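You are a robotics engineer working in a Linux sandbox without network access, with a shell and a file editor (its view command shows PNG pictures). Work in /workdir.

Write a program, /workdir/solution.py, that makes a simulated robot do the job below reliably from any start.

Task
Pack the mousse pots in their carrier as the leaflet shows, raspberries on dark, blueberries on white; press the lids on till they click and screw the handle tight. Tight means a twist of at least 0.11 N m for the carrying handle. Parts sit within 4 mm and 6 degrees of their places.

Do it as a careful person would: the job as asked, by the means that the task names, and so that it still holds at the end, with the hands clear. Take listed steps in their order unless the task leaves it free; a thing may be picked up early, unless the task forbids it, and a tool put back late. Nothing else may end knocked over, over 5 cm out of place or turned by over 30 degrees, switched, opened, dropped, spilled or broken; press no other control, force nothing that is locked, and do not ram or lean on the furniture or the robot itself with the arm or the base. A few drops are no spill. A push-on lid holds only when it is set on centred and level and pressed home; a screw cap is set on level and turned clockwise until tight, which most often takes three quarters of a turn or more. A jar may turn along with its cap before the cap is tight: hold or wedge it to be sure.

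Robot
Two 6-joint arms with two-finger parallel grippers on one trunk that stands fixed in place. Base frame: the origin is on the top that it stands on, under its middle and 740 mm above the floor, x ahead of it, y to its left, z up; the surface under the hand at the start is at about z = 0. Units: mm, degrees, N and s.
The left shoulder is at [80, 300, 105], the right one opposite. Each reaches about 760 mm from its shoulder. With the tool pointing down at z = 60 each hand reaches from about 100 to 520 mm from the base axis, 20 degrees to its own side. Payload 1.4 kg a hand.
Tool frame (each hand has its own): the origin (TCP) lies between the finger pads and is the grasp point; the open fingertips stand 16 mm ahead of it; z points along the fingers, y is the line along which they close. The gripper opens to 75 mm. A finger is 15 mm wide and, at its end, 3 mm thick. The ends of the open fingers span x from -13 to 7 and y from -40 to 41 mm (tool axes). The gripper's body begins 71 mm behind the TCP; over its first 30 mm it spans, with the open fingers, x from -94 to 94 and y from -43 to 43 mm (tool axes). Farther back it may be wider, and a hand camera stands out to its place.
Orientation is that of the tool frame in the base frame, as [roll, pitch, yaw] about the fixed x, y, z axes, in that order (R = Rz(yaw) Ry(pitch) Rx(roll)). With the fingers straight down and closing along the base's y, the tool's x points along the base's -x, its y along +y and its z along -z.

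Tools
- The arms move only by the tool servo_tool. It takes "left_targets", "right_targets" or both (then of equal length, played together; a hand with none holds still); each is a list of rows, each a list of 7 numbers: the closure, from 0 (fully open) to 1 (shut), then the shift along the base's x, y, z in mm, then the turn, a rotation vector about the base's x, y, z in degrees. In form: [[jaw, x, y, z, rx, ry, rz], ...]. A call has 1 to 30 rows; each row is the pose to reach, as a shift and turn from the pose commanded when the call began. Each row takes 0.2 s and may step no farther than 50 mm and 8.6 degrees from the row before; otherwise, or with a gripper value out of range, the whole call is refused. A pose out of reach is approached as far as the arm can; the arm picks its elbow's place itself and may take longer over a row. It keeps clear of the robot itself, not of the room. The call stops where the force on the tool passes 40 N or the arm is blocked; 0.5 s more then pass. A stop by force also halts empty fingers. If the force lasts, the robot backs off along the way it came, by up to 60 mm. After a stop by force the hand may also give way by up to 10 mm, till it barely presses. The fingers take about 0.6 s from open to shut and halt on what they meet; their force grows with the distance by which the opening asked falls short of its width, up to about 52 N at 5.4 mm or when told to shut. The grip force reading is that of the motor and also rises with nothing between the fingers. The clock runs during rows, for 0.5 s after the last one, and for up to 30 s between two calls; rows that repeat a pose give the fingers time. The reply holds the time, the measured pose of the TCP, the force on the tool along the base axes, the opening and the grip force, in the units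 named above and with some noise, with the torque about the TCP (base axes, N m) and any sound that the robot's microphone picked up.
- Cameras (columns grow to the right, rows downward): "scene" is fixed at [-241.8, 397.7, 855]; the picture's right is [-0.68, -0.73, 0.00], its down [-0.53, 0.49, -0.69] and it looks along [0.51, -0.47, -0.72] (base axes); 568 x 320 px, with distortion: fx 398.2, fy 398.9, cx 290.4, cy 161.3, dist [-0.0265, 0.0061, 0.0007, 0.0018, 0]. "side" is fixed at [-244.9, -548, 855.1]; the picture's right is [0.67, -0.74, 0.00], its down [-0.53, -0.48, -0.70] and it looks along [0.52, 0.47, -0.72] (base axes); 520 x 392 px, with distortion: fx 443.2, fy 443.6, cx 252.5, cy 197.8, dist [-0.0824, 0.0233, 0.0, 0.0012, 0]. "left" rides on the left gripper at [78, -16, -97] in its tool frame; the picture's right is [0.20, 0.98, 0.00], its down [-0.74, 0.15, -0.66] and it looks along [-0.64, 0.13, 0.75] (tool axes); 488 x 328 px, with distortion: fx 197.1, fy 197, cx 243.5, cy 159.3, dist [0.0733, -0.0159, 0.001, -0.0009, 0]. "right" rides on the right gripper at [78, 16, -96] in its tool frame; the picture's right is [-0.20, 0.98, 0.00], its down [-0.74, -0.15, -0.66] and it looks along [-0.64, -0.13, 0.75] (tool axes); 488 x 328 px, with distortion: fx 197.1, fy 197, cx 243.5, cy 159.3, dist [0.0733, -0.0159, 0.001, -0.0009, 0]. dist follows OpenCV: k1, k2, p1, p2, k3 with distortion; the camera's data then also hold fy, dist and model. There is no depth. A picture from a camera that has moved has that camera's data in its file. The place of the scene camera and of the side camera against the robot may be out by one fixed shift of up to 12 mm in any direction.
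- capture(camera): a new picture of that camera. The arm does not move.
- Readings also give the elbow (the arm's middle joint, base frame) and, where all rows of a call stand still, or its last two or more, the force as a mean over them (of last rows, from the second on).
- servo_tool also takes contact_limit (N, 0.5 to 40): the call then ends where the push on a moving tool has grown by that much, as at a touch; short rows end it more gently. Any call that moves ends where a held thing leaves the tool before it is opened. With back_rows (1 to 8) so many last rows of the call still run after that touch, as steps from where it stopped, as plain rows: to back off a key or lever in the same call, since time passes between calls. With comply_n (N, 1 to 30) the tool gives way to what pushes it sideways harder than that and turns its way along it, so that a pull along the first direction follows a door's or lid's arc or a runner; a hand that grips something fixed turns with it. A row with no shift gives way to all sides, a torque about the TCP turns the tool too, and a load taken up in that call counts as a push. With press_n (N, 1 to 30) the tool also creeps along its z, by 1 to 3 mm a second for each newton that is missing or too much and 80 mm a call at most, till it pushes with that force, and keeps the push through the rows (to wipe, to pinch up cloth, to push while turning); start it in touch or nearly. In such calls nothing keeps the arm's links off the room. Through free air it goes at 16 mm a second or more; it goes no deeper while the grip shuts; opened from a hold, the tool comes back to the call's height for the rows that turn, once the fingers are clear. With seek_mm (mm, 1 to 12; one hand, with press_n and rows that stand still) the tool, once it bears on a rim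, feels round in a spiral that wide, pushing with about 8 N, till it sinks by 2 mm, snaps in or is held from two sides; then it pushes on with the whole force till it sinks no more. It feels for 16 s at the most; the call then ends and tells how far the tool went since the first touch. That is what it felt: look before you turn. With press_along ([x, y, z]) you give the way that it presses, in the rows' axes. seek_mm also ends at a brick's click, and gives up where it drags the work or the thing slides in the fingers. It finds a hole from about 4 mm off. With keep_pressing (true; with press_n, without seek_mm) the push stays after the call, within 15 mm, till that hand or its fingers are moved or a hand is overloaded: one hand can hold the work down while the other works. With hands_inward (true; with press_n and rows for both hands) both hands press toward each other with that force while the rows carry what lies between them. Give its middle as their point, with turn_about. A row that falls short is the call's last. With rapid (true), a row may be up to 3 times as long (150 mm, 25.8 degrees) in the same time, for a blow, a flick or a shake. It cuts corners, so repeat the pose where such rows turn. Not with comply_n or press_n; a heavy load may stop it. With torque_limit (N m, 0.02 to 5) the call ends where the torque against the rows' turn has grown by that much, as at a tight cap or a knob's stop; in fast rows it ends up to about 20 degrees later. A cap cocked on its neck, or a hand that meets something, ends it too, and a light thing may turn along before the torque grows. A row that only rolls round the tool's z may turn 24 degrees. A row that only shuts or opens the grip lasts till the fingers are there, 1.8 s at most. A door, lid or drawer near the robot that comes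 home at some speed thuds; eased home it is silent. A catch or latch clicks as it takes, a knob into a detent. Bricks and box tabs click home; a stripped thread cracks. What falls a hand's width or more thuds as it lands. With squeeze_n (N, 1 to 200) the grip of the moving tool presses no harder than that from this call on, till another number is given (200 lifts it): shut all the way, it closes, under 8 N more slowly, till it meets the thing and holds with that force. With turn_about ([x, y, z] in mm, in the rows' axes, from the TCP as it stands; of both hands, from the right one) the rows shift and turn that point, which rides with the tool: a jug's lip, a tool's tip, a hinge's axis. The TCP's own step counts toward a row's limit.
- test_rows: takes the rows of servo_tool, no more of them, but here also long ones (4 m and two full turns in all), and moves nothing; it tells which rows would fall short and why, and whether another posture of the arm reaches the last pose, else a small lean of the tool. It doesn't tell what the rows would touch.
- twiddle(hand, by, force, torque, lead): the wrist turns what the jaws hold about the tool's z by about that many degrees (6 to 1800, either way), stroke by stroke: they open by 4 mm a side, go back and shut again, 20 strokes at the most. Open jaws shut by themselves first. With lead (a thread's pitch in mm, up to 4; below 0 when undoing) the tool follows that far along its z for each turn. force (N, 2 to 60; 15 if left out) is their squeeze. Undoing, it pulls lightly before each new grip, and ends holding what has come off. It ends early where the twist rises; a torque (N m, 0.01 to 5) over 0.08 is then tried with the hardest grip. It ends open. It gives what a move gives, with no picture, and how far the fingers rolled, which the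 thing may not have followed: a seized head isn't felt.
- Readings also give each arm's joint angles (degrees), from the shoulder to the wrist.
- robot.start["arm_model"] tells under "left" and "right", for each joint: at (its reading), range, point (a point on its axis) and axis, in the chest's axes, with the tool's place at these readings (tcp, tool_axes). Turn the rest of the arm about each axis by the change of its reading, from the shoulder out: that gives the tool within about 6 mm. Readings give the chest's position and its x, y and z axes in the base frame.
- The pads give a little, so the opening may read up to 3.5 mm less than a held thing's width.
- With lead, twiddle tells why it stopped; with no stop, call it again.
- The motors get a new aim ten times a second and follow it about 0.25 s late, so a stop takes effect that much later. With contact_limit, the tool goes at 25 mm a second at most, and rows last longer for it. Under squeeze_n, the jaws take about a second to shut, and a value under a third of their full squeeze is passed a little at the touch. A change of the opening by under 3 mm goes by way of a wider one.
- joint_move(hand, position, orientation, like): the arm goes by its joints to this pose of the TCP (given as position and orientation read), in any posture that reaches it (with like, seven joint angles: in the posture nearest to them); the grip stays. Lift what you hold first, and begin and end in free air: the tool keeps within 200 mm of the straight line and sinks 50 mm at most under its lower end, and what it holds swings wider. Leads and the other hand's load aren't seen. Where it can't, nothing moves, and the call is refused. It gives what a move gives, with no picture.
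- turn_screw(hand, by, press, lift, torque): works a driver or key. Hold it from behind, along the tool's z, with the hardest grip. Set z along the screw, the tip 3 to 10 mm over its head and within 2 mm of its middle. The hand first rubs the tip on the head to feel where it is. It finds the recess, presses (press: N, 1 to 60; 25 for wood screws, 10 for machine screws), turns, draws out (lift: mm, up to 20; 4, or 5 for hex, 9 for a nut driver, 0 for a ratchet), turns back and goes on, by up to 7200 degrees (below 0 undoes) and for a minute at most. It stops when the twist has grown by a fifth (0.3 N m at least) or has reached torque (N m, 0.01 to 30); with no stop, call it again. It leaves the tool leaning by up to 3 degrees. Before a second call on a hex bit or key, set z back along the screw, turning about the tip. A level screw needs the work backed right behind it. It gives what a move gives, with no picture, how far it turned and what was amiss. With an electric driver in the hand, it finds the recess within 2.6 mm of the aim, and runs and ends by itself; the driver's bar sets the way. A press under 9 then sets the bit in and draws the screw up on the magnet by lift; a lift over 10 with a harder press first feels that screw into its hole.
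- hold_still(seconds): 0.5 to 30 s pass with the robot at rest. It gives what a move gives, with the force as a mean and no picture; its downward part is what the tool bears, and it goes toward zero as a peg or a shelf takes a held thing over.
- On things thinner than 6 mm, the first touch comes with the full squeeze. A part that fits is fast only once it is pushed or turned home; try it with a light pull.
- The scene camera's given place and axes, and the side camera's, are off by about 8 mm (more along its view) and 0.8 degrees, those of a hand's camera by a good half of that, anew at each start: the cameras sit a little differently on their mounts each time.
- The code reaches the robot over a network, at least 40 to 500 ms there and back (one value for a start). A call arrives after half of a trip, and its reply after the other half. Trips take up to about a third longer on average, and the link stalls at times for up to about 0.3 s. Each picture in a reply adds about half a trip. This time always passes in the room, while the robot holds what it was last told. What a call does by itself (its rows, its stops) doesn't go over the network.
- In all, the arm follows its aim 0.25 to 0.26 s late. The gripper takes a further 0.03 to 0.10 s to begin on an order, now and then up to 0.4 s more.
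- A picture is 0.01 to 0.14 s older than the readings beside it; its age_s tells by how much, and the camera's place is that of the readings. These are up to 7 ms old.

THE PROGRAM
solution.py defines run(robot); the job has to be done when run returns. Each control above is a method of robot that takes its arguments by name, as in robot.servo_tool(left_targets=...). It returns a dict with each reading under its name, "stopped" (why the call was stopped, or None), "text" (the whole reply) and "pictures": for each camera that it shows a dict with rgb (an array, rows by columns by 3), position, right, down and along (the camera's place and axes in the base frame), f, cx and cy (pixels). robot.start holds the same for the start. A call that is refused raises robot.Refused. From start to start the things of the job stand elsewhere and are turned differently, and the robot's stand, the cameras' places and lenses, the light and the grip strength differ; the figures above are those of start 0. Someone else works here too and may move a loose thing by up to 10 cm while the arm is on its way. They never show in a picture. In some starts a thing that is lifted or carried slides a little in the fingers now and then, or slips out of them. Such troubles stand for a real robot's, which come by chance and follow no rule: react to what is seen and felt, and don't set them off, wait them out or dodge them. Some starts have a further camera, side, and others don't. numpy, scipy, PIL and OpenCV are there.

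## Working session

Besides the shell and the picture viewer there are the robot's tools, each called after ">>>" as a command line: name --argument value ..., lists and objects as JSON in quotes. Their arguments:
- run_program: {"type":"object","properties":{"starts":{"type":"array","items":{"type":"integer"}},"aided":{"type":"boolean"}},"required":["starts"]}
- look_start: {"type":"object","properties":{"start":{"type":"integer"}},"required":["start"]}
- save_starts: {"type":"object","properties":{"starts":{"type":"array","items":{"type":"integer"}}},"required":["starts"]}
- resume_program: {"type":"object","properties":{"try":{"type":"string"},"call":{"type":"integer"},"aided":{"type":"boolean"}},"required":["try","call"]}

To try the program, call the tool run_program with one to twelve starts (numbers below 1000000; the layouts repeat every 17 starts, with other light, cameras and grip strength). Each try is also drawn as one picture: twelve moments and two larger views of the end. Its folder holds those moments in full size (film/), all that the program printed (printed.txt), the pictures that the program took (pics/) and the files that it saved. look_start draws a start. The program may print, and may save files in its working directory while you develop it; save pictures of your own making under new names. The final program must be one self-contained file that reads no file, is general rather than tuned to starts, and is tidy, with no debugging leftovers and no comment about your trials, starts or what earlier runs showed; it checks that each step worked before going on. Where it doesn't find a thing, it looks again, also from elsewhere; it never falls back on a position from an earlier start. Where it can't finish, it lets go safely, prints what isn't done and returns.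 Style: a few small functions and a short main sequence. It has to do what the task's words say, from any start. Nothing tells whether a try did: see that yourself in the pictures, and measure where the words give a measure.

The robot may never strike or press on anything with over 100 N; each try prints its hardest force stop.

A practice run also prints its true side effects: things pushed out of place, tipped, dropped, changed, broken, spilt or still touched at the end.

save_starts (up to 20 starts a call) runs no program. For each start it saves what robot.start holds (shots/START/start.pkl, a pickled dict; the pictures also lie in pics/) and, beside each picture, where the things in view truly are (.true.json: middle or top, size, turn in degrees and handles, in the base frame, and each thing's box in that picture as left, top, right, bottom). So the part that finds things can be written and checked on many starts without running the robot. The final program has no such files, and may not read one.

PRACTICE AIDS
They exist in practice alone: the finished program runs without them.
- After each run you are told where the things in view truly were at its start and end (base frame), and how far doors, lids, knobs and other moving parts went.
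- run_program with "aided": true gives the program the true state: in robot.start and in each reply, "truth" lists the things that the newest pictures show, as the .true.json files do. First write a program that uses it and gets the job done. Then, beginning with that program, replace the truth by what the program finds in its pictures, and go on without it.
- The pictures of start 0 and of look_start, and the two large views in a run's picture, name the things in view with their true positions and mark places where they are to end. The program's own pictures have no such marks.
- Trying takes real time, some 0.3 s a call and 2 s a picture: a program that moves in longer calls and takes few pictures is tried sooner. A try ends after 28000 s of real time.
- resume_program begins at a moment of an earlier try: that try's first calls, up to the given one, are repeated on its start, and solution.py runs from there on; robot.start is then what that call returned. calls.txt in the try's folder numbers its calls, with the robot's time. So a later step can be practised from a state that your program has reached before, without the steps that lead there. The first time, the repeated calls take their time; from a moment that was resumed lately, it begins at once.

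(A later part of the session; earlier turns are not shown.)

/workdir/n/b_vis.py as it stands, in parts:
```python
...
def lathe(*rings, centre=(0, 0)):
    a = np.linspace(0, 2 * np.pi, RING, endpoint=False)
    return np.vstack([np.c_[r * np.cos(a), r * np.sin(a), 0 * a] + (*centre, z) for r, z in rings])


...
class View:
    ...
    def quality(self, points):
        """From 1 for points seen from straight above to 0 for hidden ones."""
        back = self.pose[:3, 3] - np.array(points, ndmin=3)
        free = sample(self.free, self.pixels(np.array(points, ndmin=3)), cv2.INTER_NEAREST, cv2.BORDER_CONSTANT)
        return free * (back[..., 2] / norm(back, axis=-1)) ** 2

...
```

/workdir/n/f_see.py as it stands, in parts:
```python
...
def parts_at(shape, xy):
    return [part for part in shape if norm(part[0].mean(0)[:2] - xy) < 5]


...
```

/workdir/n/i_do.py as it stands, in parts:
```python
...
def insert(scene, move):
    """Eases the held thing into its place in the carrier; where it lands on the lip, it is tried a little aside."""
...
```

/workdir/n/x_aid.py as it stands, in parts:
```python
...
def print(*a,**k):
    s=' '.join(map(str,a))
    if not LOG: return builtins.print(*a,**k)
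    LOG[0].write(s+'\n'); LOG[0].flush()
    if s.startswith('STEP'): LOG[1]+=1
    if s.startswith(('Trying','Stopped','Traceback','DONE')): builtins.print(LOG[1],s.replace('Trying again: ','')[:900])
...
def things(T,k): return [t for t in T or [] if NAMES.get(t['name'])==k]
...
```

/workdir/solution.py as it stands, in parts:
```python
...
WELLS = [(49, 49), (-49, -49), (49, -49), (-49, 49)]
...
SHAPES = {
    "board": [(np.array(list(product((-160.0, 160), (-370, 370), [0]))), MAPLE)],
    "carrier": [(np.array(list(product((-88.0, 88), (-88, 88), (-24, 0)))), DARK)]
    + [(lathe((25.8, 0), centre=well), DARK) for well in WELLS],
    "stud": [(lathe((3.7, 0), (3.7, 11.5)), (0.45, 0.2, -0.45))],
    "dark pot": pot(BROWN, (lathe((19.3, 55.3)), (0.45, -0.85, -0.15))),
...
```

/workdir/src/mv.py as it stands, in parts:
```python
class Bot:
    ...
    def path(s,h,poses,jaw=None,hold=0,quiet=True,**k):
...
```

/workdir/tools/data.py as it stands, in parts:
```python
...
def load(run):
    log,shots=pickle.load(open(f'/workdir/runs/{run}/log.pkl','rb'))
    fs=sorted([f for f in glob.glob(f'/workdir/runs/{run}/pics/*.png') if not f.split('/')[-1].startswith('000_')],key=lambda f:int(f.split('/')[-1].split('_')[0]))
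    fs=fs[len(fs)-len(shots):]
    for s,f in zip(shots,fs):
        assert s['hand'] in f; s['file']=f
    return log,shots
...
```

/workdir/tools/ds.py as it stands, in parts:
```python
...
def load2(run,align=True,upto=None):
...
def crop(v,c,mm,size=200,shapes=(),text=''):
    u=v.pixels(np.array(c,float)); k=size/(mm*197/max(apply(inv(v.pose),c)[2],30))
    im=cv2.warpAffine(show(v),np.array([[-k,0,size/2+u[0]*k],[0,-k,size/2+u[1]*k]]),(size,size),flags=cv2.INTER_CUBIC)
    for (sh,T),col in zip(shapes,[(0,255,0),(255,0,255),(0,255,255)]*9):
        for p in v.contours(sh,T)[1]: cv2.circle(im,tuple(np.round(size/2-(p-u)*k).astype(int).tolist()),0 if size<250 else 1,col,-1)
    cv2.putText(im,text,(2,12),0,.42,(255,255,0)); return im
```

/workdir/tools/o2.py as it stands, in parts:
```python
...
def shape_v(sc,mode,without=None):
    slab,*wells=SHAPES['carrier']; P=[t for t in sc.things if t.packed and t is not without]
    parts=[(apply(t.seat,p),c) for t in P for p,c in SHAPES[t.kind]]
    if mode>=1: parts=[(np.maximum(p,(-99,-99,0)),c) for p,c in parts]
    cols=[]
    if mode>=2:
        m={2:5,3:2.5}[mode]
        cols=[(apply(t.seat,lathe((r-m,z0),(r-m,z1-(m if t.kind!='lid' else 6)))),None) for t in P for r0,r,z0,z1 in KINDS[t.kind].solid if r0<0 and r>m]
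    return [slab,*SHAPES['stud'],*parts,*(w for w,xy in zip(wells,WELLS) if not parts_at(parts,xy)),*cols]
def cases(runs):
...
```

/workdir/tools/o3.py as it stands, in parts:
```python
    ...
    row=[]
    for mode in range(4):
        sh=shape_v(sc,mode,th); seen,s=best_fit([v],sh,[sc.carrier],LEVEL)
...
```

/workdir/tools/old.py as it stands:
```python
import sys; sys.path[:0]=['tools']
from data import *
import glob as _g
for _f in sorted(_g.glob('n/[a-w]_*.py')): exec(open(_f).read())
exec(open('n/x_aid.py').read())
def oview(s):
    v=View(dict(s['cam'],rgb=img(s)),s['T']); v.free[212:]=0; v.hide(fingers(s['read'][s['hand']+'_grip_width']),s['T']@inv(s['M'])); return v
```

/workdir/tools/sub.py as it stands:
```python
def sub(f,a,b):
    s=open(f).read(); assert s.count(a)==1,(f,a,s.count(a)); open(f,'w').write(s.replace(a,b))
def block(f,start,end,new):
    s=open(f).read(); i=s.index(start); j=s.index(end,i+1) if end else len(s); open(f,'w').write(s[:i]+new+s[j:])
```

```bash
cd /workdir && for r in 57 60; do python3 - <<E
import pickle,numpy as np
d=pickle.load(open('runs/028_start$r/data.pkl','rb'))
steps=[int(l.split()[-1]) for l in open('runs/028_start$r/log.txt') if l.startswith('STEP') and 'screw' not in l]
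H={}
for i,v in enumerate(d['views']):
    s=sum(v['n']>x for x in steps)
    for t in v['truth'] or []:
        if ('lid' in t['name'] and 85<t['centre'][2]<95) or ('mousse' in t['name'] and 50<t['centre'][2]<55):
            k=[k for k in H if k[0]==t['name'] and np.hypot(k[1]-t['centre'][0],k[2]-t['centre'][1])<15] or [(t['name'],*t['centre'][:2])]
            h=H.setdefault(k[0],[]); val=(*map(int,t['centre']),t['tilt'],*map(int,t['foot_top_z']))
            if not h or h[-1][2]!=val: h.append((s,i,val))
for k,h in H.items(): print(k[0][:5],' '.join(f"{s}/v{i}:{','.join(map(str,v))}" for s,i,v in h if s>=8 or (s,i,v)==h[-1])[:600])
E
done; ls runs/028_start57
```

```text
dark  5/v73:381,90,52,0,23,81
dark  12/v150:283,-8,52,0,23,81
white 3/v56:283,89,52,0,23,81
white 8/v116:381,-10,52,0,23,81 10/v134:381,-9,52,0,23,81
dome  9/v124:283,89,90,0,74,106
dome  10/v134:381,-9,89,0,73,105
dome  11/v144:381,90,90,0,74,106
dome  12/v150:283,-8,89,0,73,105
dark  9/v212:355,-45,52,0,23,81 11/v224:354,-45,52,0,23,81 13/v236:355,-45,52,0,23,81
dark  6/v122:256,54,52,0,23,81
white 9/v212:354,54,52,0,23,81
white 8/v204:256,-45,52,0,23,81 13/v236:257,-45,52,0,23,81
dome  9/v212:354,55,90,0,74,106
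dome  10/v218:256,-45,89,0,73,105 13/v236:257,-45,89,0,73,105
dome  11/v224:354,-45,89,0,73,105 13/v236:355,-45,89,0,73,105
dome  12/v230:256,54,89,0,73,105
calls.pkl
calls.txt
data.pkl
film
film.png
log.txt
pics
printed.txt
solution.py
```

```bash
cd /workdir && export OMP_NUM_THREADS=1 OPENBLAS_NUM_THREADS=1; HIDE="carrier s\| entry \| round \|local\|plan\|hover\|grip" ./lg 028_start57 9 11 | grep -v seen;  HIDE="carrier s\| entry \| round \|local\|plan\|hover\|grip" ./lg 028_start60 9 9| grep -v seen
python3 - <<'E'
import sys; sys.path.insert(0,'tools')
from sub import *
sub('tools/o2.py',"if mode>=1: parts","if 4>mode>=1: parts")
sub('tools/o2.py',"m={2:5,3:2.5}[mode]","m={2:5,3:2.5,4:5,5:2.5}[mode]")
sub('tools/o2.py',"    return [slab,*SHAPES","    if mode>=4: cols+=[(lathe((30,-24),(30,0),centre=xy),None) for xy in WELLS if parts_at(parts,xy)]\n    return [slab,*SHAPES")
sub('tools/o2.py',"for mode in range(4)","for mode in (0,3,4,5)")
sub('tools/o3.py',"for mode in range(4)","for mode in (0,3,4,5)")
E
python3 tools/o3.py 028_start{53,55,57,60,62,65,66} > /tmp/o3.txt & python3 tools/o2.py 028_start{53,55,57,60,62,65,66}; wait; cat /tmp/o3.txt
```

```text
STEP lid [49. 49.] 792
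 v123 held 0.76/0.73 [-0.9 0.2 1.7 -0. -0.2 -0. ] [283.9 91.3 132.9] T0.1 s0.80 | err [0.9 1.3 0.9] T1
 #831 t1190 lip [-1.1 -0.2 2.6 -0. 0. 0. ] F [0.1, 0.0, 0.5] w 52.5 
 #832 t1191 push 0 [-0.5 -0. 1.8 0.1 -0. 0. ] F [0.2, 0.0, 0.1] w 52.5 
 #833 t1193 push 4 [-0.5 0.3 0.3 0.1 -0.1 0. ] F [0.6, 0.3, 2.7] w 52.5 
 #834 t1194 push 8 [-0.2 0.7 -0.1 0.2 -0.1 0. ] F [1.0, 0.3, 2.4] w 52.5 
 ! #835 heard: snap
 #835 t1196 push 12 [-0.1 0.8 -0.3 0.5 -0.3 0.1] F [1.0, 0.0, 6.1] w 52.5 clicked
 ! #836 heard: pop
 #836 t1199 down [ 0. -0.2 2. 0.3 -0.2 0.1] F [-0.4, -0.3, -0.5] w 52.5 clicked
 v124 seat [285.8 90.8 89.4] T0.0 s0.68 | err [ 2.8 1.8 -0.6] T0
 off 0.4 true [0. 0.] z90.0 T0
STEP lid [-49. -49.] 840
 v133 held 0.61/0.56 [-0.8 0.2 1.1 -0. -1.6 0. ] [380.2 -7.1 133.7] T0.6 s0.77 | err [ 2.2 -1.1 1.7] T2
 #908 t1311 lip [ 0.5 -0.6 5.6 -0.3 -0.4 -0.1] F [0.0, -0.3, -0.3] w 52.5 
 #909 t1312 push 0 [ 0.8 -0.8 2.9 -0.4 -0.3 -0.1] F [0.1, 0.1, -0.3] w 52.5 
 #910 t1314 push 4 [ 1.3 -1.2 2.9 -0.5 -0.5 -0.1] F [-0.1, -0.5, -0.1] w 52.5 
 #911 t1316 push 8 [ 0.8 -1.8 0.9 -0.7 -0.7 -0.2] F [-0.1, -0.3, 3.4] w 52.5 
 ! #912 heard: snap
 #912 t1317 push 12 [ 2.5 -0.8 0.2 -0.6 -1.1 -0. ] F [0.5, -0.4, 5.4] w 52.5 clicked
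 #913 t1321 down [ 2. 0.1 0.8 -0.4 -0.9 0. ] F [-0.9, 0.3, -1.8] w 52.5 clicked
 v134 seat [383.5 -9.5 89.1] T0.0 s0.71 | err [ 2.5 -0.5 0.1] T0
 off 1.1 true [0. 0.] z89.0 T0
STEP lid [ 49. -49.] 917
 v136 gone [ 396.4 -280.4 30.7] T0.0 s-0.01 | err [-47.6 -19.4 -0.3] T0
Trying again: the lid is no longer where it was.
 v143 held 0.65/0.51 [-0.7 0.2 2.8 -0. -2.2 -0. ] [383.8 91.9 137. ] T0.6 s0.72 | err [ 0.8 0.9 -1. ] T1
 #978 t1403 lip [ 1.2 -0.1 4.7 0.1 -0.2 0. ] F [-0.7, -0.5, 0.4] w 52.5 
 #979 t1404 push 0 [ 0.5 0.6 4.7 0.1 -0.3 0.1] F [-0.5, 0.1, 0.6] w 52.5 
 #980 t1406 push 4 [ 0.4 -0.3 2. -0. -0.1 0.1] F [0.7, 0.5, 0.6] w 52.5 
 #981 t1407 push 8 [ 1. 0.9 0.4 0.4 -0.5 0.1] F [0.3, 0.8, 2.0] w 52.5 
 ! #982 heard: snap
 #982 t1409 push 12 [ 0.6 0.7 0.1 0.7 -0.7 0.1] F [0.1, 1.2, 3.0] w 52.5 clicked
 ! #983 heard: pop
 #983 t1412 down [-0.1 -0.1 3.7 0.4 -0.5 0.1] F [0.2, 0.1, -0.4] w 52.5 clicked
 v144 seat [383.8 90.9 89.9] T0.0 s0.75 | err [ 2.8 0.9 -0.1] T0
 off 1.5 true [0. 0.] z90.0 T0
STEP lid [49. 49.] 1984
 v211 held 0.54/0.35 [-0.8 0.2 2. 0. -3.5 0. ] [352.1 51.5 140.9] T4.0 s0.52 | err [ 1.1 -0.5 0.9] T1
 #2023 t2705 lip [ 2.7 -2.2 6.7 -0.6 -1.1 0.2] F [1.1, -0.5, 0.5] w 52.2 
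 #2024 t2706 push 0 [ 2.2 -1.2 3.1 -0.3 -0.8 0.2] F [0.7, -0.1, -0.3] w 52.2 
 #2025 t2708 push 4 [ 2.6 -1.6 1.9 -0.3 -0.9 0.2] F [1.7, -0.2, 1.7] w 52.2 
 #2026 t2710 push 8 [ 3.6 -2.2 1.6 -0.6 -1.2 0.2] F [0.4, 1.3, 4.7] w 52.2 
 ! #2027 heard: snap
 #2027 t2711 push 12 [ 3.8 -2.6 1.4 -0.7 -1.3 0.1] F [-0.6, 1.5, 6.3] w 52.2 clicked
 ! #2028 heard: pop
 #2028 t2715 down [ 2.3 -1. 1.7 -0.3 -0.9 0.2] F [0.2, 0.4, 0.5] w 52.2 clicked
 v212 seat [355.9 52.8 89.8] T0.0 s0.64 | err [ 1.9 -2.2 -0.2] T0
 off 2.4 true [0. 1.] z90.0 T0
(0, 'held') 14 0.63 0.88 e1.3/2.4 n0.41 | 0.68 0.89 e1.3/2.4 n0.32 | 0.68 0.89 e1.3/2.4 n0.26 | 0.68 0.89 e1.3/2.4 n0.40
(0, 'seat') 14 0.58 0.85 e1.5/3.4 n0.52 | 0.70 0.87 e1.5/3.4 n0.60 | 0.71 0.88 e1.5/3.4 n0.49 | 0.71 0.88 e1.5/3.4 n0.62
(1, 'held') 14 0.50 0.56 e1.6/2.9 n0.13 | 0.55 0.73 e1.7/2.7 n0.18 | 0.58 0.70 e1.6/2.9 n0.14 | 0.56 0.72 e1.6/2.8 n0.20
(1, 'seat') 14 0.50 0.57 e2.0/4.7 n0.14 | 0.59 0.73 e1.9/4.2 n0.13 | 0.59 0.71 e1.9/4.7 n0.07 | 0.65 0.74 e2.0/5.0 n0.16
(8, 'held') 8 0.40 0.48 e1.7/2.7 n0.10 | 0.55 0.65 e1.6/2.4 n0.12 | 0.50 0.61 e1.7/2.7 n0.08 | 0.52 0.62 e1.7/2.7 n0.08
(8, 'seat') 7 0.40 0.49 e1.9/3.4 n0.04 | 0.60 0.69 e1.6/2.5 n0.13 | 0.57 0.65 e1.9/3.6 n0.13 | 0.60 0.68 e2.0/3.8 n0.06
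(9, 'held') 7 0.36 0.51 e1.9/2.6 n0.14 | 0.59 0.66 e1.8/2.5 n0.12 | 0.51 0.62 e1.9/2.6 n0.10 | 0.54 0.65 e1.8/2.6 n0.19
(9, 'seat') 7 0.41 0.56 e1.3/2.9 n0.10 | 0.70 0.76 e1.3/2.5 n0.07 | 0.66 0.73 e1.3/2.9 n0.14 | 0.69 0.76 e1.3/2.9 n0.10
(10, 'held') 7 0.35 0.44 e2.2/3.0 n0.07 | 0.60 0.70 e1.9/3.0 n0.09 | 0.56 0.66 e1.9/3.1 n0.16 | 0.62 0.71 e2.0/3.1 n0.11
(10, 'seat') 7 0.35 0.43 e1.8/2.7 n0.25 | 0.59 0.70 e1.6/2.4 n0.08 | 0.56 0.65 e1.6/2.7 n0.12 | 0.62 0.71 e1.8/2.7 n0.08
(11, 'held') 7 0.35 0.43 e1.7/3.3 n0.08 | 0.64 0.75 e1.7/3.2 n0.10 | 0.64 0.71 e1.7/3.4 n0.21 | 0.69 0.77 e1.7/3.2 n0.20
(11, 'seat') 9 0.32 0.39 e2.1/4.1 n0.07 | 0.63 0.70 e1.8/4.3 n0.09 | 0.62 0.67 e1.8/4.3 n0.11 | 0.67 0.72 e1.8/4.3 n0.12
(12, 'held') 11 0.29 0.41 e2.5/7.0 n0.09 | 0.52 0.64 e1.7/2.8 n0.21 | 0.47 0.61 e1.7/2.8 n0.15 | 0.50 0.65 e1.7/2.8 n0.34
(12, 'seat') 7 0.25 0.45 e2.0/3.6 n0.11 | 0.58 0.66 e1.8/2.6 n0.08 | 0.52 0.62 e1.9/2.8 n0.20 | 0.56 0.66 e1.9/2.8 n0.18
('blueberry', 'held') 16
   0 s0.51 0.62 mean [-0.16  0.11] sd [0.73 0.52]
   1 s0.53 0.74 mean [0.74 0.19] sd [0.96 0.54]
   2 s0.60 0.74 mean [-0.06  0.14] sd [0.79 0.51]
   3 s0.56 0.73 mean [-0.3   0.09] sd [0.79 0.49]
('blueberry', 'seat') 48
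   0 s0.32 0.50 mean [ 0.39 -0.02] sd [0.97 0.33]
   1 s0.27 0.60 mean [ 1.12 -0.05] sd [0.65 0.38]
   2 s0.32 0.58 mean [ 0.52 -0.02] sd [0.93 0.34]
   3 s0.26 0.54 mean [0.13 0.02] sd [0.93 0.36]
('raspberry', 'held') 19
   0 s0.51 0.58 mean [-0.23 -0.06] sd [1.23 0.46]
   1 s0.53 0.78 mean [ 0.68 -0.01] sd [1.14 0.46]
   2 s0.58 0.73 mean [-0.32 -0.05] sd [1.29 0.46]
   3 s0.58 0.79 mean [-0.49 -0.05] sd [1.44 0.44]
('raspberry', 'seat') 57
   0 s0.47 0.62 mean [-0.36 -0.04] sd [0.7  0.51]
   1 s0.43 0.80 mean [ 0.57 -0.05] sd [0.77 0.44]
   2 s0.56 0.79 mean [-0.45 -0.04] sd [0.74 0.5 ]
   3 s0.59 0.85 mean [-0.56 -0.05] sd [0.82 0.51]
```

```bash
cd /workdir; for f in runs/02[2-8]*/log.txt; do echo $f $(grep -o "heard: [a-z ,;]*" $f | sort | uniq -c | tr '\n' ' '); done; grep -h -B1 -A1 "snap" runs/028_start{53,55,62,65,66}/log.txt | grep -v "^--" | grep -v heard | cut -c1-100 | head -50; grep -h -B2 -A1 "thud" runs/02[68]*/log.txt | cut -c1-170 | head -30
```

```text
runs/022_start0/log.txt 4 heard: snap 1 heard: thud
runs/022_start1/log.txt 4 heard: snap
runs/022_start10/log.txt 4 heard: snap
runs/022_start13/log.txt 4 heard: snap
runs/022_start15/log.txt 1 heard: snap 3 heard: snap
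runs/022_start16/log.txt 4 heard: snap 1 heard: thud
runs/022_start5/log.txt 1 heard: snap 3 heard: snap
runs/022_start7/log.txt 4 heard: snap
runs/023_start0/log.txt
runs/024_start0/log.txt
runs/025_start36/log.txt
runs/025_start40/log.txt
runs/025_start42/log.txt
runs/025_start43/log.txt
runs/025_start45/log.txt
runs/025_start48/log.txt
runs/026_start11/log.txt 4 heard: snap
runs/026_start12/log.txt 1 heard: snap 3 heard: snap
runs/026_start14/log.txt
runs/026_start15/log.txt
runs/026_start16/log.txt 4 heard: snap 1 heard: thud
runs/026_start2/log.txt
runs/026_start4/log.txt 2 heard: snap
runs/026_start6/log.txt
runs/026_start8/log.txt 4 heard: snap
runs/026_start9/log.txt
runs/027_start15/log.txt
runs/028_start53/log.txt 4 heard: snap
runs/028_start55/log.txt 4 heard: snap
runs/028_start57/log.txt 2 heard: pop 4 heard: snap
runs/028_start60/log.txt 1 heard: pop 4 heard: snap
runs/028_start62/log.txt 4 heard: snap
runs/028_start65/log.txt 4 heard: snap
runs/028_start66/log.txt 4 heard: snap
  #1273 t1773 push 0 [ 0.5  0.5  1.2  0.  -0.2  0.2] F [-0.5, 0.3, 0.4] w 52.4 
  #1274 t1775 push 4 [ 0.3  0.1 -0.9  0.  -0.2  0.1] F [0.5, -0.4, 2.5] w 52.4 clicked
  #1313 t1825 push 0 [ 1.1  0.9  1.8 -0.  -0.1  0.1] F [0.7, 0.4, -0.1] w 52.2 
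  #1314 t1826 push 4 [ 1.1  0.9 -0.3 -0.  -0.2  0.3] F [-0.2, -1.0, -0.1] w 52.2 clicked
  #1359 t1884 push 0 [-0.1 -0.1  2.6  0.4  0.  -0.3] F [0.3, 0.3, 0.5] w 52.5 
  #1360 t1885 push 4 [-0.6 -0.1  0.6  0.3  0.1 -0.3] F [0.2, -0.2, 0.7] w 52.5 clicked
  #1397 t1935 push 0 [-0.2 -0.1  1.2  0.2  0.2 -0.1] F [0.3, 0.3, 0.6] w 52.2 
  #1398 t1936 push 4 [ 0.2 -0.  -0.3  0.2  0.  -0. ] F [0.5, 0.0, 4.8] w 52.2 clicked
  #866 t1169 push 4 [ 0.5 -0.2  0.7 -0.1 -0.1 -0.1] F [-1.5, -0.8, 0.2] w 52.5 
  #867 t1170 push 8 [ 0.5 -0.3 -0.2 -0.  -0.2 -0. ] F [0.5, -1.1, 0.6] w 52.5 clicked
  #906 t1221 push 0 [ 0.4  0.3  0.5  0.1 -0.   0. ] F [1.3, -0.1, 1.3] w 52.6 
  #907 t1223 push 4 [ 0.2  0.4 -0.4  0.2 -0.2  0. ] F [0.9, 1.0, 2.1] w 52.6 clicked
  #949 t1274 push 4 [ 0.7  0.4  1.2  0.1 -0.1  0.1] F [0.0, 0.9, 1.7] w 52.6 
  #950 t1276 push 8 [ 0.3  0.3  0.   0.3 -0.   0.1] F [0.3, 0.3, 2.1] w 52.6 clicked
  #988 t1323 push 0 [ 0.4  1.1  0.1  0.1 -0.2  0.1] F [0.0, -0.6, 1.3] w 52.5 
  #989 t1324 push 4 [ 1.1  0.9 -0.6  0.1 -0.3 -0. ] F [0.6, 0.2, 1.8] w 52.5 clicked
  #732 t1121 entry [-0.4  0.3 -0.1  0.1 -0.2  0.1] F [-0.6, 0.4, 0.4] w 52.4 
  #733 t1122 lip [ 0.5  1.   4.   0.4 -0.2  0. ] F [0.5, 0.4, -1.1] w 52.4 clicked
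  #777 t1180 push 8 [ 1.   0.9  2.8  0.7 -0.7 -0.1] F [-0.5, -0.5, 7.2] w 52.4 
  #778 t1182 push 12 [ 1.7  0.7  1.2  0.7 -0.9 -0.1] F [-0.2, -0.9, 8.3] w 52.4 clicked
  #816 t1233 push 4 [ 0.   1.1 -0.4  0.1 -0.1  0.2] F [-0.6, 0.6, 2.3] w 52.7 
  #817 t1234 push 8 [ 0.2  0.9 -1.   0.1 -0.2  0.3] F [-0.1, 0.2, 4.8] w 52.7 clicked
  #852 t1282 push 0 [ 0.1  0.4  1.7  0.1 -0.1  0.1] F [-0.7, -0.4, 1.2] w 52.4 
  #853 t1284 push 4 [ 0.1  0.7  0.9  0.1 -0.2  0.1] F [0.4, -0.2, 4.7] w 52.4 clicked
  #893 t1112 push 0 [ 0.4  0.5  1.6 -0.  -0.   0. ] F [0.3, 0.2, 0.8] w 52.5 
  #894 t1114 push 4 [ 0.5  0.1  0.5 -0.1 -0.1  0. ] F [-0.4, 0.9, 4.1] w 52.5 clicked
  #939 t1163 push 0 [ 0.4 -0.1  4.3  0.  -0.3  0. ] F [0.3, -0.5, 0.2] w 52.0 
  #940 t1164 push 4 [-0.4 -0.6  0.9 -0.1 -0.2  0. ] F [0.0, 0.3, -0.6] w 52.0 clicked
  #978 t1208 push 0 [ 0.3  0.8  1.2  0.2 -0.2  0.1] F [-0.3, 1.1, 1.5] w 52.5 
  #979 t1210 push 4 [-0.3  0.4  0.2  0.2  0.   0.1] F [1.0, 0.3, 3.3] w 52.5 clicked
  #1022 t1257 push 4 [ 0.8  0.9  0.1  0.3 -0.4 -0.1] F [-1.0, 0.1, 2.8] w 52.2 
  #1023 t1258 push 8 [ 1.   0.4 -0.8  0.2 -0.4  0. ] F [0.2, 0.1, 3.3] w 52.2 clicked
  #859 t1349 lip [-0.7 -0.5  5.2  0.3 -0.1 -0. ] F [0.7, 0.7, 1.0] w 52.4 
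  #860 t1350 push 0 [-0.5 -0.7  1.7  0.2  0.  -0.1] F [1.3, -0.4, 0.1] w 52.4 clicked
  #899 t1412 push 4 [ 1.   0.2  1.3  0.2 -0.2 -0.2] F [1.2, 0.1, 2.2] w 52.5 
  #900 t1414 push 8 [ 1.   0.2  0.6  0.3 -0.2 -0.2] F [0.0, 1.2, 4.6] w 52.5 clicked
  #943 t1488 push 4 [ 0.6 -0.8  0.6 -0.2 -0.1 -0.1] F [-0.4, 0.8, 2.0] w 52.4 
  #944 t1490 push 8 [ 0.5 -0.2 -0.1 -0.1 -0.2 -0. ] F [-0.9, -0.3, 4.3] w 52.4 clicked
  #987 t1563 push 4 [-0.2  0.7  0.8  0.2 -0.3  0.1] F [0.3, 0.1, 2.1] w 52.4 
  #988 t1564 push 8 [-0.2  0.1 -0.   0.3 -0.2 -0. ] F [-0.5, 0.0, 4.9] w 52.4 clicked
  #139 t219 grip [ 0.2 -0.3  0.3 -0.   0.  -0.1] F [1.0, 1.0, 0.0] w 51.5 snaps 0
  v26 gripped [417.4 303.2  43.3] T0.0 s0.77 | err [ 0.4 -0.8 -0.7] T0
  ! #145 heard: thud | stopped in row 10 (left hand): the held thing left the tool; the commanded pose is now the measured one
Trying again: the dark pot slipped out of the fingers.
```

```bash
cd /workdir && HIDE=" entry \| round \| push \|carrier s\|local" ./lg 028_start57 13 14 | sed -n 13,32p; HIDE=" entry \| round \| push \|carrier s\|local" ./lg 028_start62 13 14 | sed -n 14,32p; for f in runs/02[268]*/log.txt; do echo $f $(grep -c "MISS" $f) $(grep " stroke [0-9]" $f | tail -1 | cut -c1-110); done
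```

```text
 v158 held 0.78/0.77 [-0.1 -0.3 0.4 -0.1 0.3 -0. ] [337.8 39.9 143.9] T0.2 s0.74 | err [-0.2 -0.1 0.9] T0
 #1099 t1548 MISS [ 1.8 1.8 8.9 0.5 -0.7 -0.1] F [0.0, 0.1, -0.7] w 34.6 
 v159 held 0.76/0.75 [ 0.1 -0.2 0. -0. 0.2 0. ] [335.8 42.8 146.4] T0.1 s0.74 | err [-0.2 0.8 0.4] T1
 #1107 t1556 MISS [ 4.1 4.9 9.2 1.2 -1. -0.1] F [0.1, 0.9, -1.9] w 34.6 
 v160 held 0.73/0.71 [-0.2 0.4 0.2 0. 4.2 0. ] [333.1 40.2 146.5] T3.7 s0.74 | err [-0.9 -2.8 0.5] T0
 #1116 t1566 MISS [ 1.7 3.4 9.5 1. -0.7 0.1] F [-0.2, -0.4, -1.1] w 34.6 
Trying again: the handle doesn't go into its place.
 #1125 t1578 set [-0.1 1. 1.4 0.2 -0.2 -0. ] F [1.6, 0.2, 0.5] w 34.6 
 v162 seat [382.1 88.5 89.8] T0.0 s0.67 | err [ 1.1 -1.5 -0.2] T0
 off 1.1 true [0. 0.] z90.0 T0
 v163 seat [284.1 -9.8 89.2] T0.0 s0.58 | err [ 1.1 -1.8 0.2] T0
 off 0.8 true [0. 0.] z89.0 T0
 v164 seat [285.4 88.6 89.8] T0.0 s0.58 | err [ 2.4 -0.4 -0.2] T0
 off 1.6 true [0. 0.] z90.0 T0
 v165 seat [382.5 -10.7 89.1] T0.0 s0.63 | err [ 1.5 -1.7 0.1] T0
 off 1.3 true [0. 0.] z89.0 T0
 v166 seen [503.4 -16.8 72.2] T0.0 s0.82 | err [2.4 1.2 0.2] T0
 plan right cost 2.4 lean 40 room 22 inset 0,0 goal [333. 40. 43.] tip 0 n 4 [31. 31. 72. 38. 6. -6.] [51. 10. 95. 37. -1. 3.]
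 v167 hover [501.8 -16.3 72.6] T0.0 s0.65 | err [0.8 1.7 0.6] T0
 #1180 t1652 grip [ 0.4 -0.2 -0.3 -0.1 -0.3 0.1] F [-0.6, 0.1, -0.1] w 34.3 
 v139 held 0.76/0.73 [-0.8 -0.8 -0.2 -0.1 -8.1 0. ] [221.1 -60.1 147.1] T8.7 s0.79 | err [1.1 3.9 1.1] T5
 #956 t1413 MISS [ 4. 3.5 8.9 1. -0.9 -0. ] F [0.2, 0.5, -1.4] w 34.0 
 v140 held 0.70/0.70 [-1.3 -0.1 -0.3 -0.1 -0.8 0. ] [219.8 -68.3 143.6] T0.8 s0.79 | err [1.8 2.7 0.6] T4
 #964 t1423 MISS [ 2.3 1.8 6.6 0.5 -0.6 -0.1] F [-0.2, -0.4, -1.5] w 34.0 
 v141 held 0.71/0.70 [0.1 0.4 0.2 0.1 3.9 0. ] [216.7 -68. 144. ] T4.0 s0.79 | err [-0.3 0. 1. ] T5
 #971 t1431 MISS [ 3.4 4.7 8.7 1.1 -1.2 0.3] F [0.2, 0.4, 0.3] w 34.0 
Trying again: the handle doesn't go into its place.
 #981 t1449 set [-0.7 0.8 1.5 0.3 0.1 0.2] F [0.2, -0.1, -0.6] w 34.0 
 v143 seat [192. -3.2 89.5] T0.0 s0.64 | err [0. 1.8 0.5] T0
 off 3.7 true [0. 0.] z89.0 T0
 v144 seat [ 235.8 -135.4 89.2] T0.0 s0.62 | err [0.8 1.6 0.2] T0
 off 3.2 true [0. 0.] z89.0 T0
 v145 seat [147.7 -90.7 89.3] T0.0 s0.60 | err [0.7 3.3 0.3] T0
 off 1.1 true [0. 0.] z89.0 T0
 v146 seat [278.7 -49.1 89.5] T0.0 s0.58 | err [-0.3 0.9 0.5] T0
 off 0.3 true [0. 0.] z89.0 T0
 v151 seen [ 332.2 -363.4 32.2] T88.0 s0.67 | err [-0.8 0.6 1.2] T87
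 plan right cost 8.9 lean 70 room 22 inset 0,0 goal [213. -70. 43.] tip 0 n 98 [-30. 34. 86. 75. 18. 19.] [ 37. -46. 153. 9. 36. -16.]
 v152 hover [ 331.2 -364.3 32.3] T88.0 s0.77 | err [-1.8 -0.3 1.3] T87
runs/022_start0/log.txt 3 #1652 t1878 stroke 1110 [0.3, 0.36, 0.26] [ 0.2 0.5 -0.6 -0. -0.5 2.6] F [1.1, 1.0, 0.3] w 34.5 snaps 4
runs/022_start1/log.txt 0 #1150 t1409 stroke 1090 [0.2, 0.31] [ 0.6 0.1 0.1 0.2 -0. 2. ] F [1.9, 0.1, 3.2] w 34.7 snaps 4
runs/022_start10/log.txt 2 #1132 t1893 stroke 1095 [0.22, 0.27] [-0.1 1. -0.4 0.3 -0.1 2.1] F [1.0, -1.2, 0.5] w 34.5 snaps 4
runs/022_start13/log.txt 4 #1176 t1518 stroke 1100 [0.25, 0.25, 0.42] [ 1.1 -0.3 0.7 0.1 -0.8 2.9] F [1.4, 0.1, 3.0] w 34.5 snaps 4
runs/022_start15/log.txt 9 #1615 t2283 stroke 1105 [0.31, 0.39] [ 2.7 -0. 0.9 -0.2 -1. 3. ] F [0.2, -0.3, 3.3] w 34.5 snaps 0
runs/022_start16/log.txt 1
runs/022_start5/log.txt 1 #1235 t1547 stroke 1100 [0.35, 0.34] [ 2.6 0.7 -1.2 -0. 0. 1.9] F [0.7, -1.1, -0.2] w 34.6 snaps 4
runs/022_start7/log.txt 0 #1110 t1522 stroke 1095 [0.34, 0.47] [-0.5 0.9 -1.7 -0.2 0.2 3.2] F [0.0, -0.7, -0.2] w 34.6 snaps 4
runs/026_start11/log.txt 0
runs/026_start12/log.txt 1 #1137 t1557 stroke 1110 [0.19, 0.34, 0.52] [ 0.4 0.6 0.5 0.3 -0.3 2.9] F [2.9, 1.3, 2.9] w 34.5 snaps 4
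runs/026_start14/log.txt 0
runs/026_start15/log.txt 39
runs/026_start16/log.txt 0 #1115 t1592 stroke 1105 [0.36, 0.59] [-1.2 1.2 0.1 0.2 -0. 3.7] F [0.3, -0.3, 1.5] w 34.6 snaps 4
runs/026_start2/log.txt 1
runs/026_start4/log.txt 0
runs/026_start6/log.txt 0
runs/026_start8/log.txt 5 #1312 t1858 stroke 1090 [0.34] [-0. 0.9 -0.7 -0.7 0. 2. ] F [1.6, 0.1, 3.4] w 34.8 snaps 4
runs/026_start9/log.txt 0
runs/028_start53/log.txt 1 #1583 t2216 stroke 1105 [0.34, 0.42] [ 0. 0.8 -0.4 -0.2 -0.2 3.4] F [1.0, -0.7, 2.5] w 34.7
runs/028_start55/log.txt 3
runs/028_start57/log.txt 6
runs/028_start60/log.txt 1
runs/028_start62/log.txt 7 #1269 t1862 stroke 1095 [0.19, 0.47] [-0.1 1.1 1.2 0.7 -0.4 3. ] F [2.2, 0.5, 3.3] w 34.7
runs/028_start65/log.txt 0 #1210 t1508 stroke 1095 [0.27, 0.35] [ 0.3 -1.2 -0.1 -0.3 -0.4 2.4] F [0.6, -0.8, -0.3] w 34.8
runs/028_start66/log.txt 1 #1165 t1880 stroke 1105 [0.37, 0.34] [-0.2 -0.4 -0.6 -0.5 -0.1 2.3] F [-0.9, -0.6, 2.1] w 34.7
```

```bash
cd /workdir && HIDE=" entry \| round \| push \|carrier s\|local" ./lg 028_start57 13 14 | sed -n 32,40p; ./cl 028_start57 1180 1190; for r in 022_start{0,1,10,13,15,5,7} 026_start{12,16,8} 028_start{53,55,60,65,66}; do echo $r $(HIDE=xxx ./lg $r 13 | awk '/plan/{printf "L%s ",$6} /local/{s=$2} /MISS/{printf "M(%s) ",s} / lip /{printf "ok(%s) ",s}'); done
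```

```text
 #1180 t1652 grip [ 0.4 -0.2 -0.3 -0.1 -0.3 0.1] F [-0.6, 0.1, -0.1] w 34.3 
 v168 gripped [502.1 -16.6 72.6] T0.0 s0.65 | err [1.1 1.4 0.6] T0
 ! #1183 stopped in row 5 (right hand): the held thing left the tool; the commanded pose is now the measured one
Trying again: the handle slipped out of the fingers.
 v170 seat [382.5 88.9 89.6] T0.0 s0.68 | err [ 1.5 -1.1 -0.4] T0
 off 0.8 true [0. 0.] z90.0 T0
 v171 seat [284.5 -9.9 89.2] T0.0 s0.59 | err [ 1.5 -1.9 0.2] T0
 off 0.8 true [0. 0.] z89.0 T0
 v172 seat [285.4 88.7 89.9] T0.0 s0.56 | err [ 2.4 -0.3 -0.1] T0
1180 r 3r [0. 0. 0.] [45] t1652.5 p[501.5 -18.8 117.5] q[31.3 30.9 72.6 37.9 5.6 -6.5] F[-0.6 0.1 -0.1] w34.3
1182 capture
1183 r 5r [0.6 -0.2 35.5] t1656.2 p[501.6 -18.9 164.9] q[31.2 31.5 61.3 48. 5.8 -6.6] F[-0.2 -0.2 0.4] w0.0 stopped in row 5 (right hand): the held thing left the tool; the commanded pose is now the measured one
1184 test_rows
1186 r 1r [0.8 0.3 5.2] t1658.8 p[501.7 -19.3 171.2] q[31.1 32.2 58.5 50.3 5.8 -6.6] F[-0.5 0.4 -1.2] w74.9
1187 r 10r [-195.3 -37.4 51.2] t1661.4 p[309.8 -55.6 218.2] q[43. 15.6 64.3 84.7 10.4 -30.1] F[0.2 0.5 0.1] w74.9
1189 capture
1190 test_rows
022_start0 L20 M(s0.88) ok(s0.92)
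022_start1 L20 ok(s0.88)
022_start10 L25 ok(s0.88)
022_start13 L20 ok(s0.91)
022_start15 L20 M(s0.90) ok(s0.91)
022_start5 L30 M(s0.88) ok(s0.00)
022_start7 L20 ok(s0.92)
026_start12 L30 M(s0.88) ok(s0.87)
026_start16 L20 ok(s0.91)
026_start8 L30 M(s0.00) ok(s0.00)
028_start53 L20 M(s0.91) ok(s0.89)
028_start55 L30 ok(s0.00) L30 M(s0.00)
028_start60 L25 ok(s0.90)
028_start65 L15 ok(s0.90)
028_start66 L25 ok(s0.94)
```

```bash
cd /workdir && for f in runs/01[6-8]*/ runs/02[268]*/; do g=$f/log.txt; [ -f $g ] || g=$f/printed.txt; echo $(basename $f) "picks $(grep -c ' gripped ' $g)" $(grep -h "slipped\|no longer" $g | sed 's/Trying again: the //; s/ out of the fingers//; s/ is no longer where it was/ MOVED/' | tr '\n' ' '); done
```

```text
016_start11 picks 0 raspberry MOVED.
016_start12 picks 0 raspberry MOVED.
016_start2 picks 0
016_start4 picks 0 dark pot MOVED. dark pot MOVED. dark pot MOVED. dark pot MOVED. dark pot MOVED.
017_start11 picks 9 raspberry slipped. raspberry MOVED. raspberry slipped. raspberry slipped.
017_start14 picks 5 dark pot MOVED.
017_start2 picks 9 raspberry MOVED. raspberry MOVED.
017_start6 picks 6 raspberry MOVED.
017_start8 picks 10 white pot slipped.
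017_start9 picks 12 dark pot MOVED.
018_start11 picks 10 blueberry slipped.
018_start12 picks 9
018_start14 picks 7
018_start3 picks 13
018_start4 picks 6
018_start6 picks 6
018_start8 picks 15 lid MOVED.
018_start9 picks 16 white pot MOVED. raspberry MOVED.
022_start0 picks 18 dark pot slipped.
022_start1 picks 13 blueberry MOVED.
022_start10 picks 13
022_start13 picks 15 dark pot MOVED.
022_start15 picks 14
022_start16 picks 16 handle slipped.
022_start5 picks 15 white pot MOVED.
022_start7 picks 13
026_start11 picks 14
026_start12 picks 15
026_start14 picks 8
026_start15 picks 24 dark pot MOVED.
026_start16 picks 14 dark pot slipped.
026_start2 picks 9
026_start4 picks 11
026_start6 picks 10
026_start8 picks 16
026_start9 picks 8
028_start53 picks 18
028_start55 picks 16
028_start57 picks 16 dark pot slipped. lid MOVED. handle slipped.
028_start60 picks 24 dark pot MOVED.
028_start62 picks 16
028_start65 picks 15
028_start66 picks 13 dark pot MOVED.
```

```bash
cd /workdir && export OMP_NUM_THREADS=1 OPENBLAS_NUM_THREADS=1; cat > tools/o4.py <<'E'
from ds import *
ims=[]
for run in ('022_start16','028_start55','028_start57'):
    V,arms,d=load2(run,align=False); L=[]
    for i,v in enumerate(V):
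        h=things(v.truth,'handle')
        if h and h[0]['tilt']>15: L.append((i,h[0]))
    print(run,len(V),[i for i,_ in L],L[0][1])
    for i,h in [x for x in L if V[x[0]].quality(np.array(x[1]['centre'],float)).item()>.3][:4]: ims.append(crop(V[i],h['centre'],260,300,[],f'{run} v{i}'))
    while len(ims)%4: ims.append(ims[0]*0)
cv2.imwrite('v/a.png',np.vstack([np.hstack(ims[i:i+4]) for i in range(0,len(ims),4)])[...,::-1])
E
rm -f v/a.png; python3 tools/o4.py
```

```text
022_start16 198 [142, 143, 144, 145, 146, 147, 148, 149, 150, 151, 152, 153, 154, 155, 156, 157, 158, 159, 160, 161, 162, 163, 164, 165, 166, 167, 168, 169, 170, 171, 172, 173, 174, 175, 176, 177, 178, 179, 180, 181, 182, 183, 184, 185, 186, 187, 188, 189, 190, 191, 192, 193, 194, 195, 196, 197] {'name': 'carrying handle', 'centre': [495.0, -257.0, 24.0], 'size': [36.0, 36.0, 114.0], 'yaw': -116.0, 'tilt': 97, 'foot_top_z': [-3.0, 50.0]}
028_start55 207 [163, 164, 165, 166, 167, 168, 169, 170, 171, 172, 173, 174, 175, 176, 177, 178, 179, 180, 181, 182, 183, 184, 185, 186, 187, 188, 189, 190, 191, 192, 193, 194, 195, 196, 197, 198, 199, 200, 201, 202, 203, 204, 205, 206] {'name': 'carrying handle', 'centre': [428.0, 9.0, 47.0], 'size': [36.0, 36.0, 114.0], 'yaw': 161.0, 'tilt': 97, 'foot_top_z': [20.0, 75.0]}
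028_start57 203 [169, 170, 171, 172, 173, 174, 175, 176, 177, 178, 179, 180, 181, 182, 183, 184, 185, 186, 187, 188, 189, 190, 191, 192, 193, 194, 195, 196, 197, 198, 199, 200, 201, 202] {'name': 'carrying handle', 'centre': [550.0, -15.0, 59.0], 'size': [36.0, 36.0, 114.0], 'yaw': 141.0, 'tilt': 47, 'foot_top_z': [2.0, 115.0]}
```

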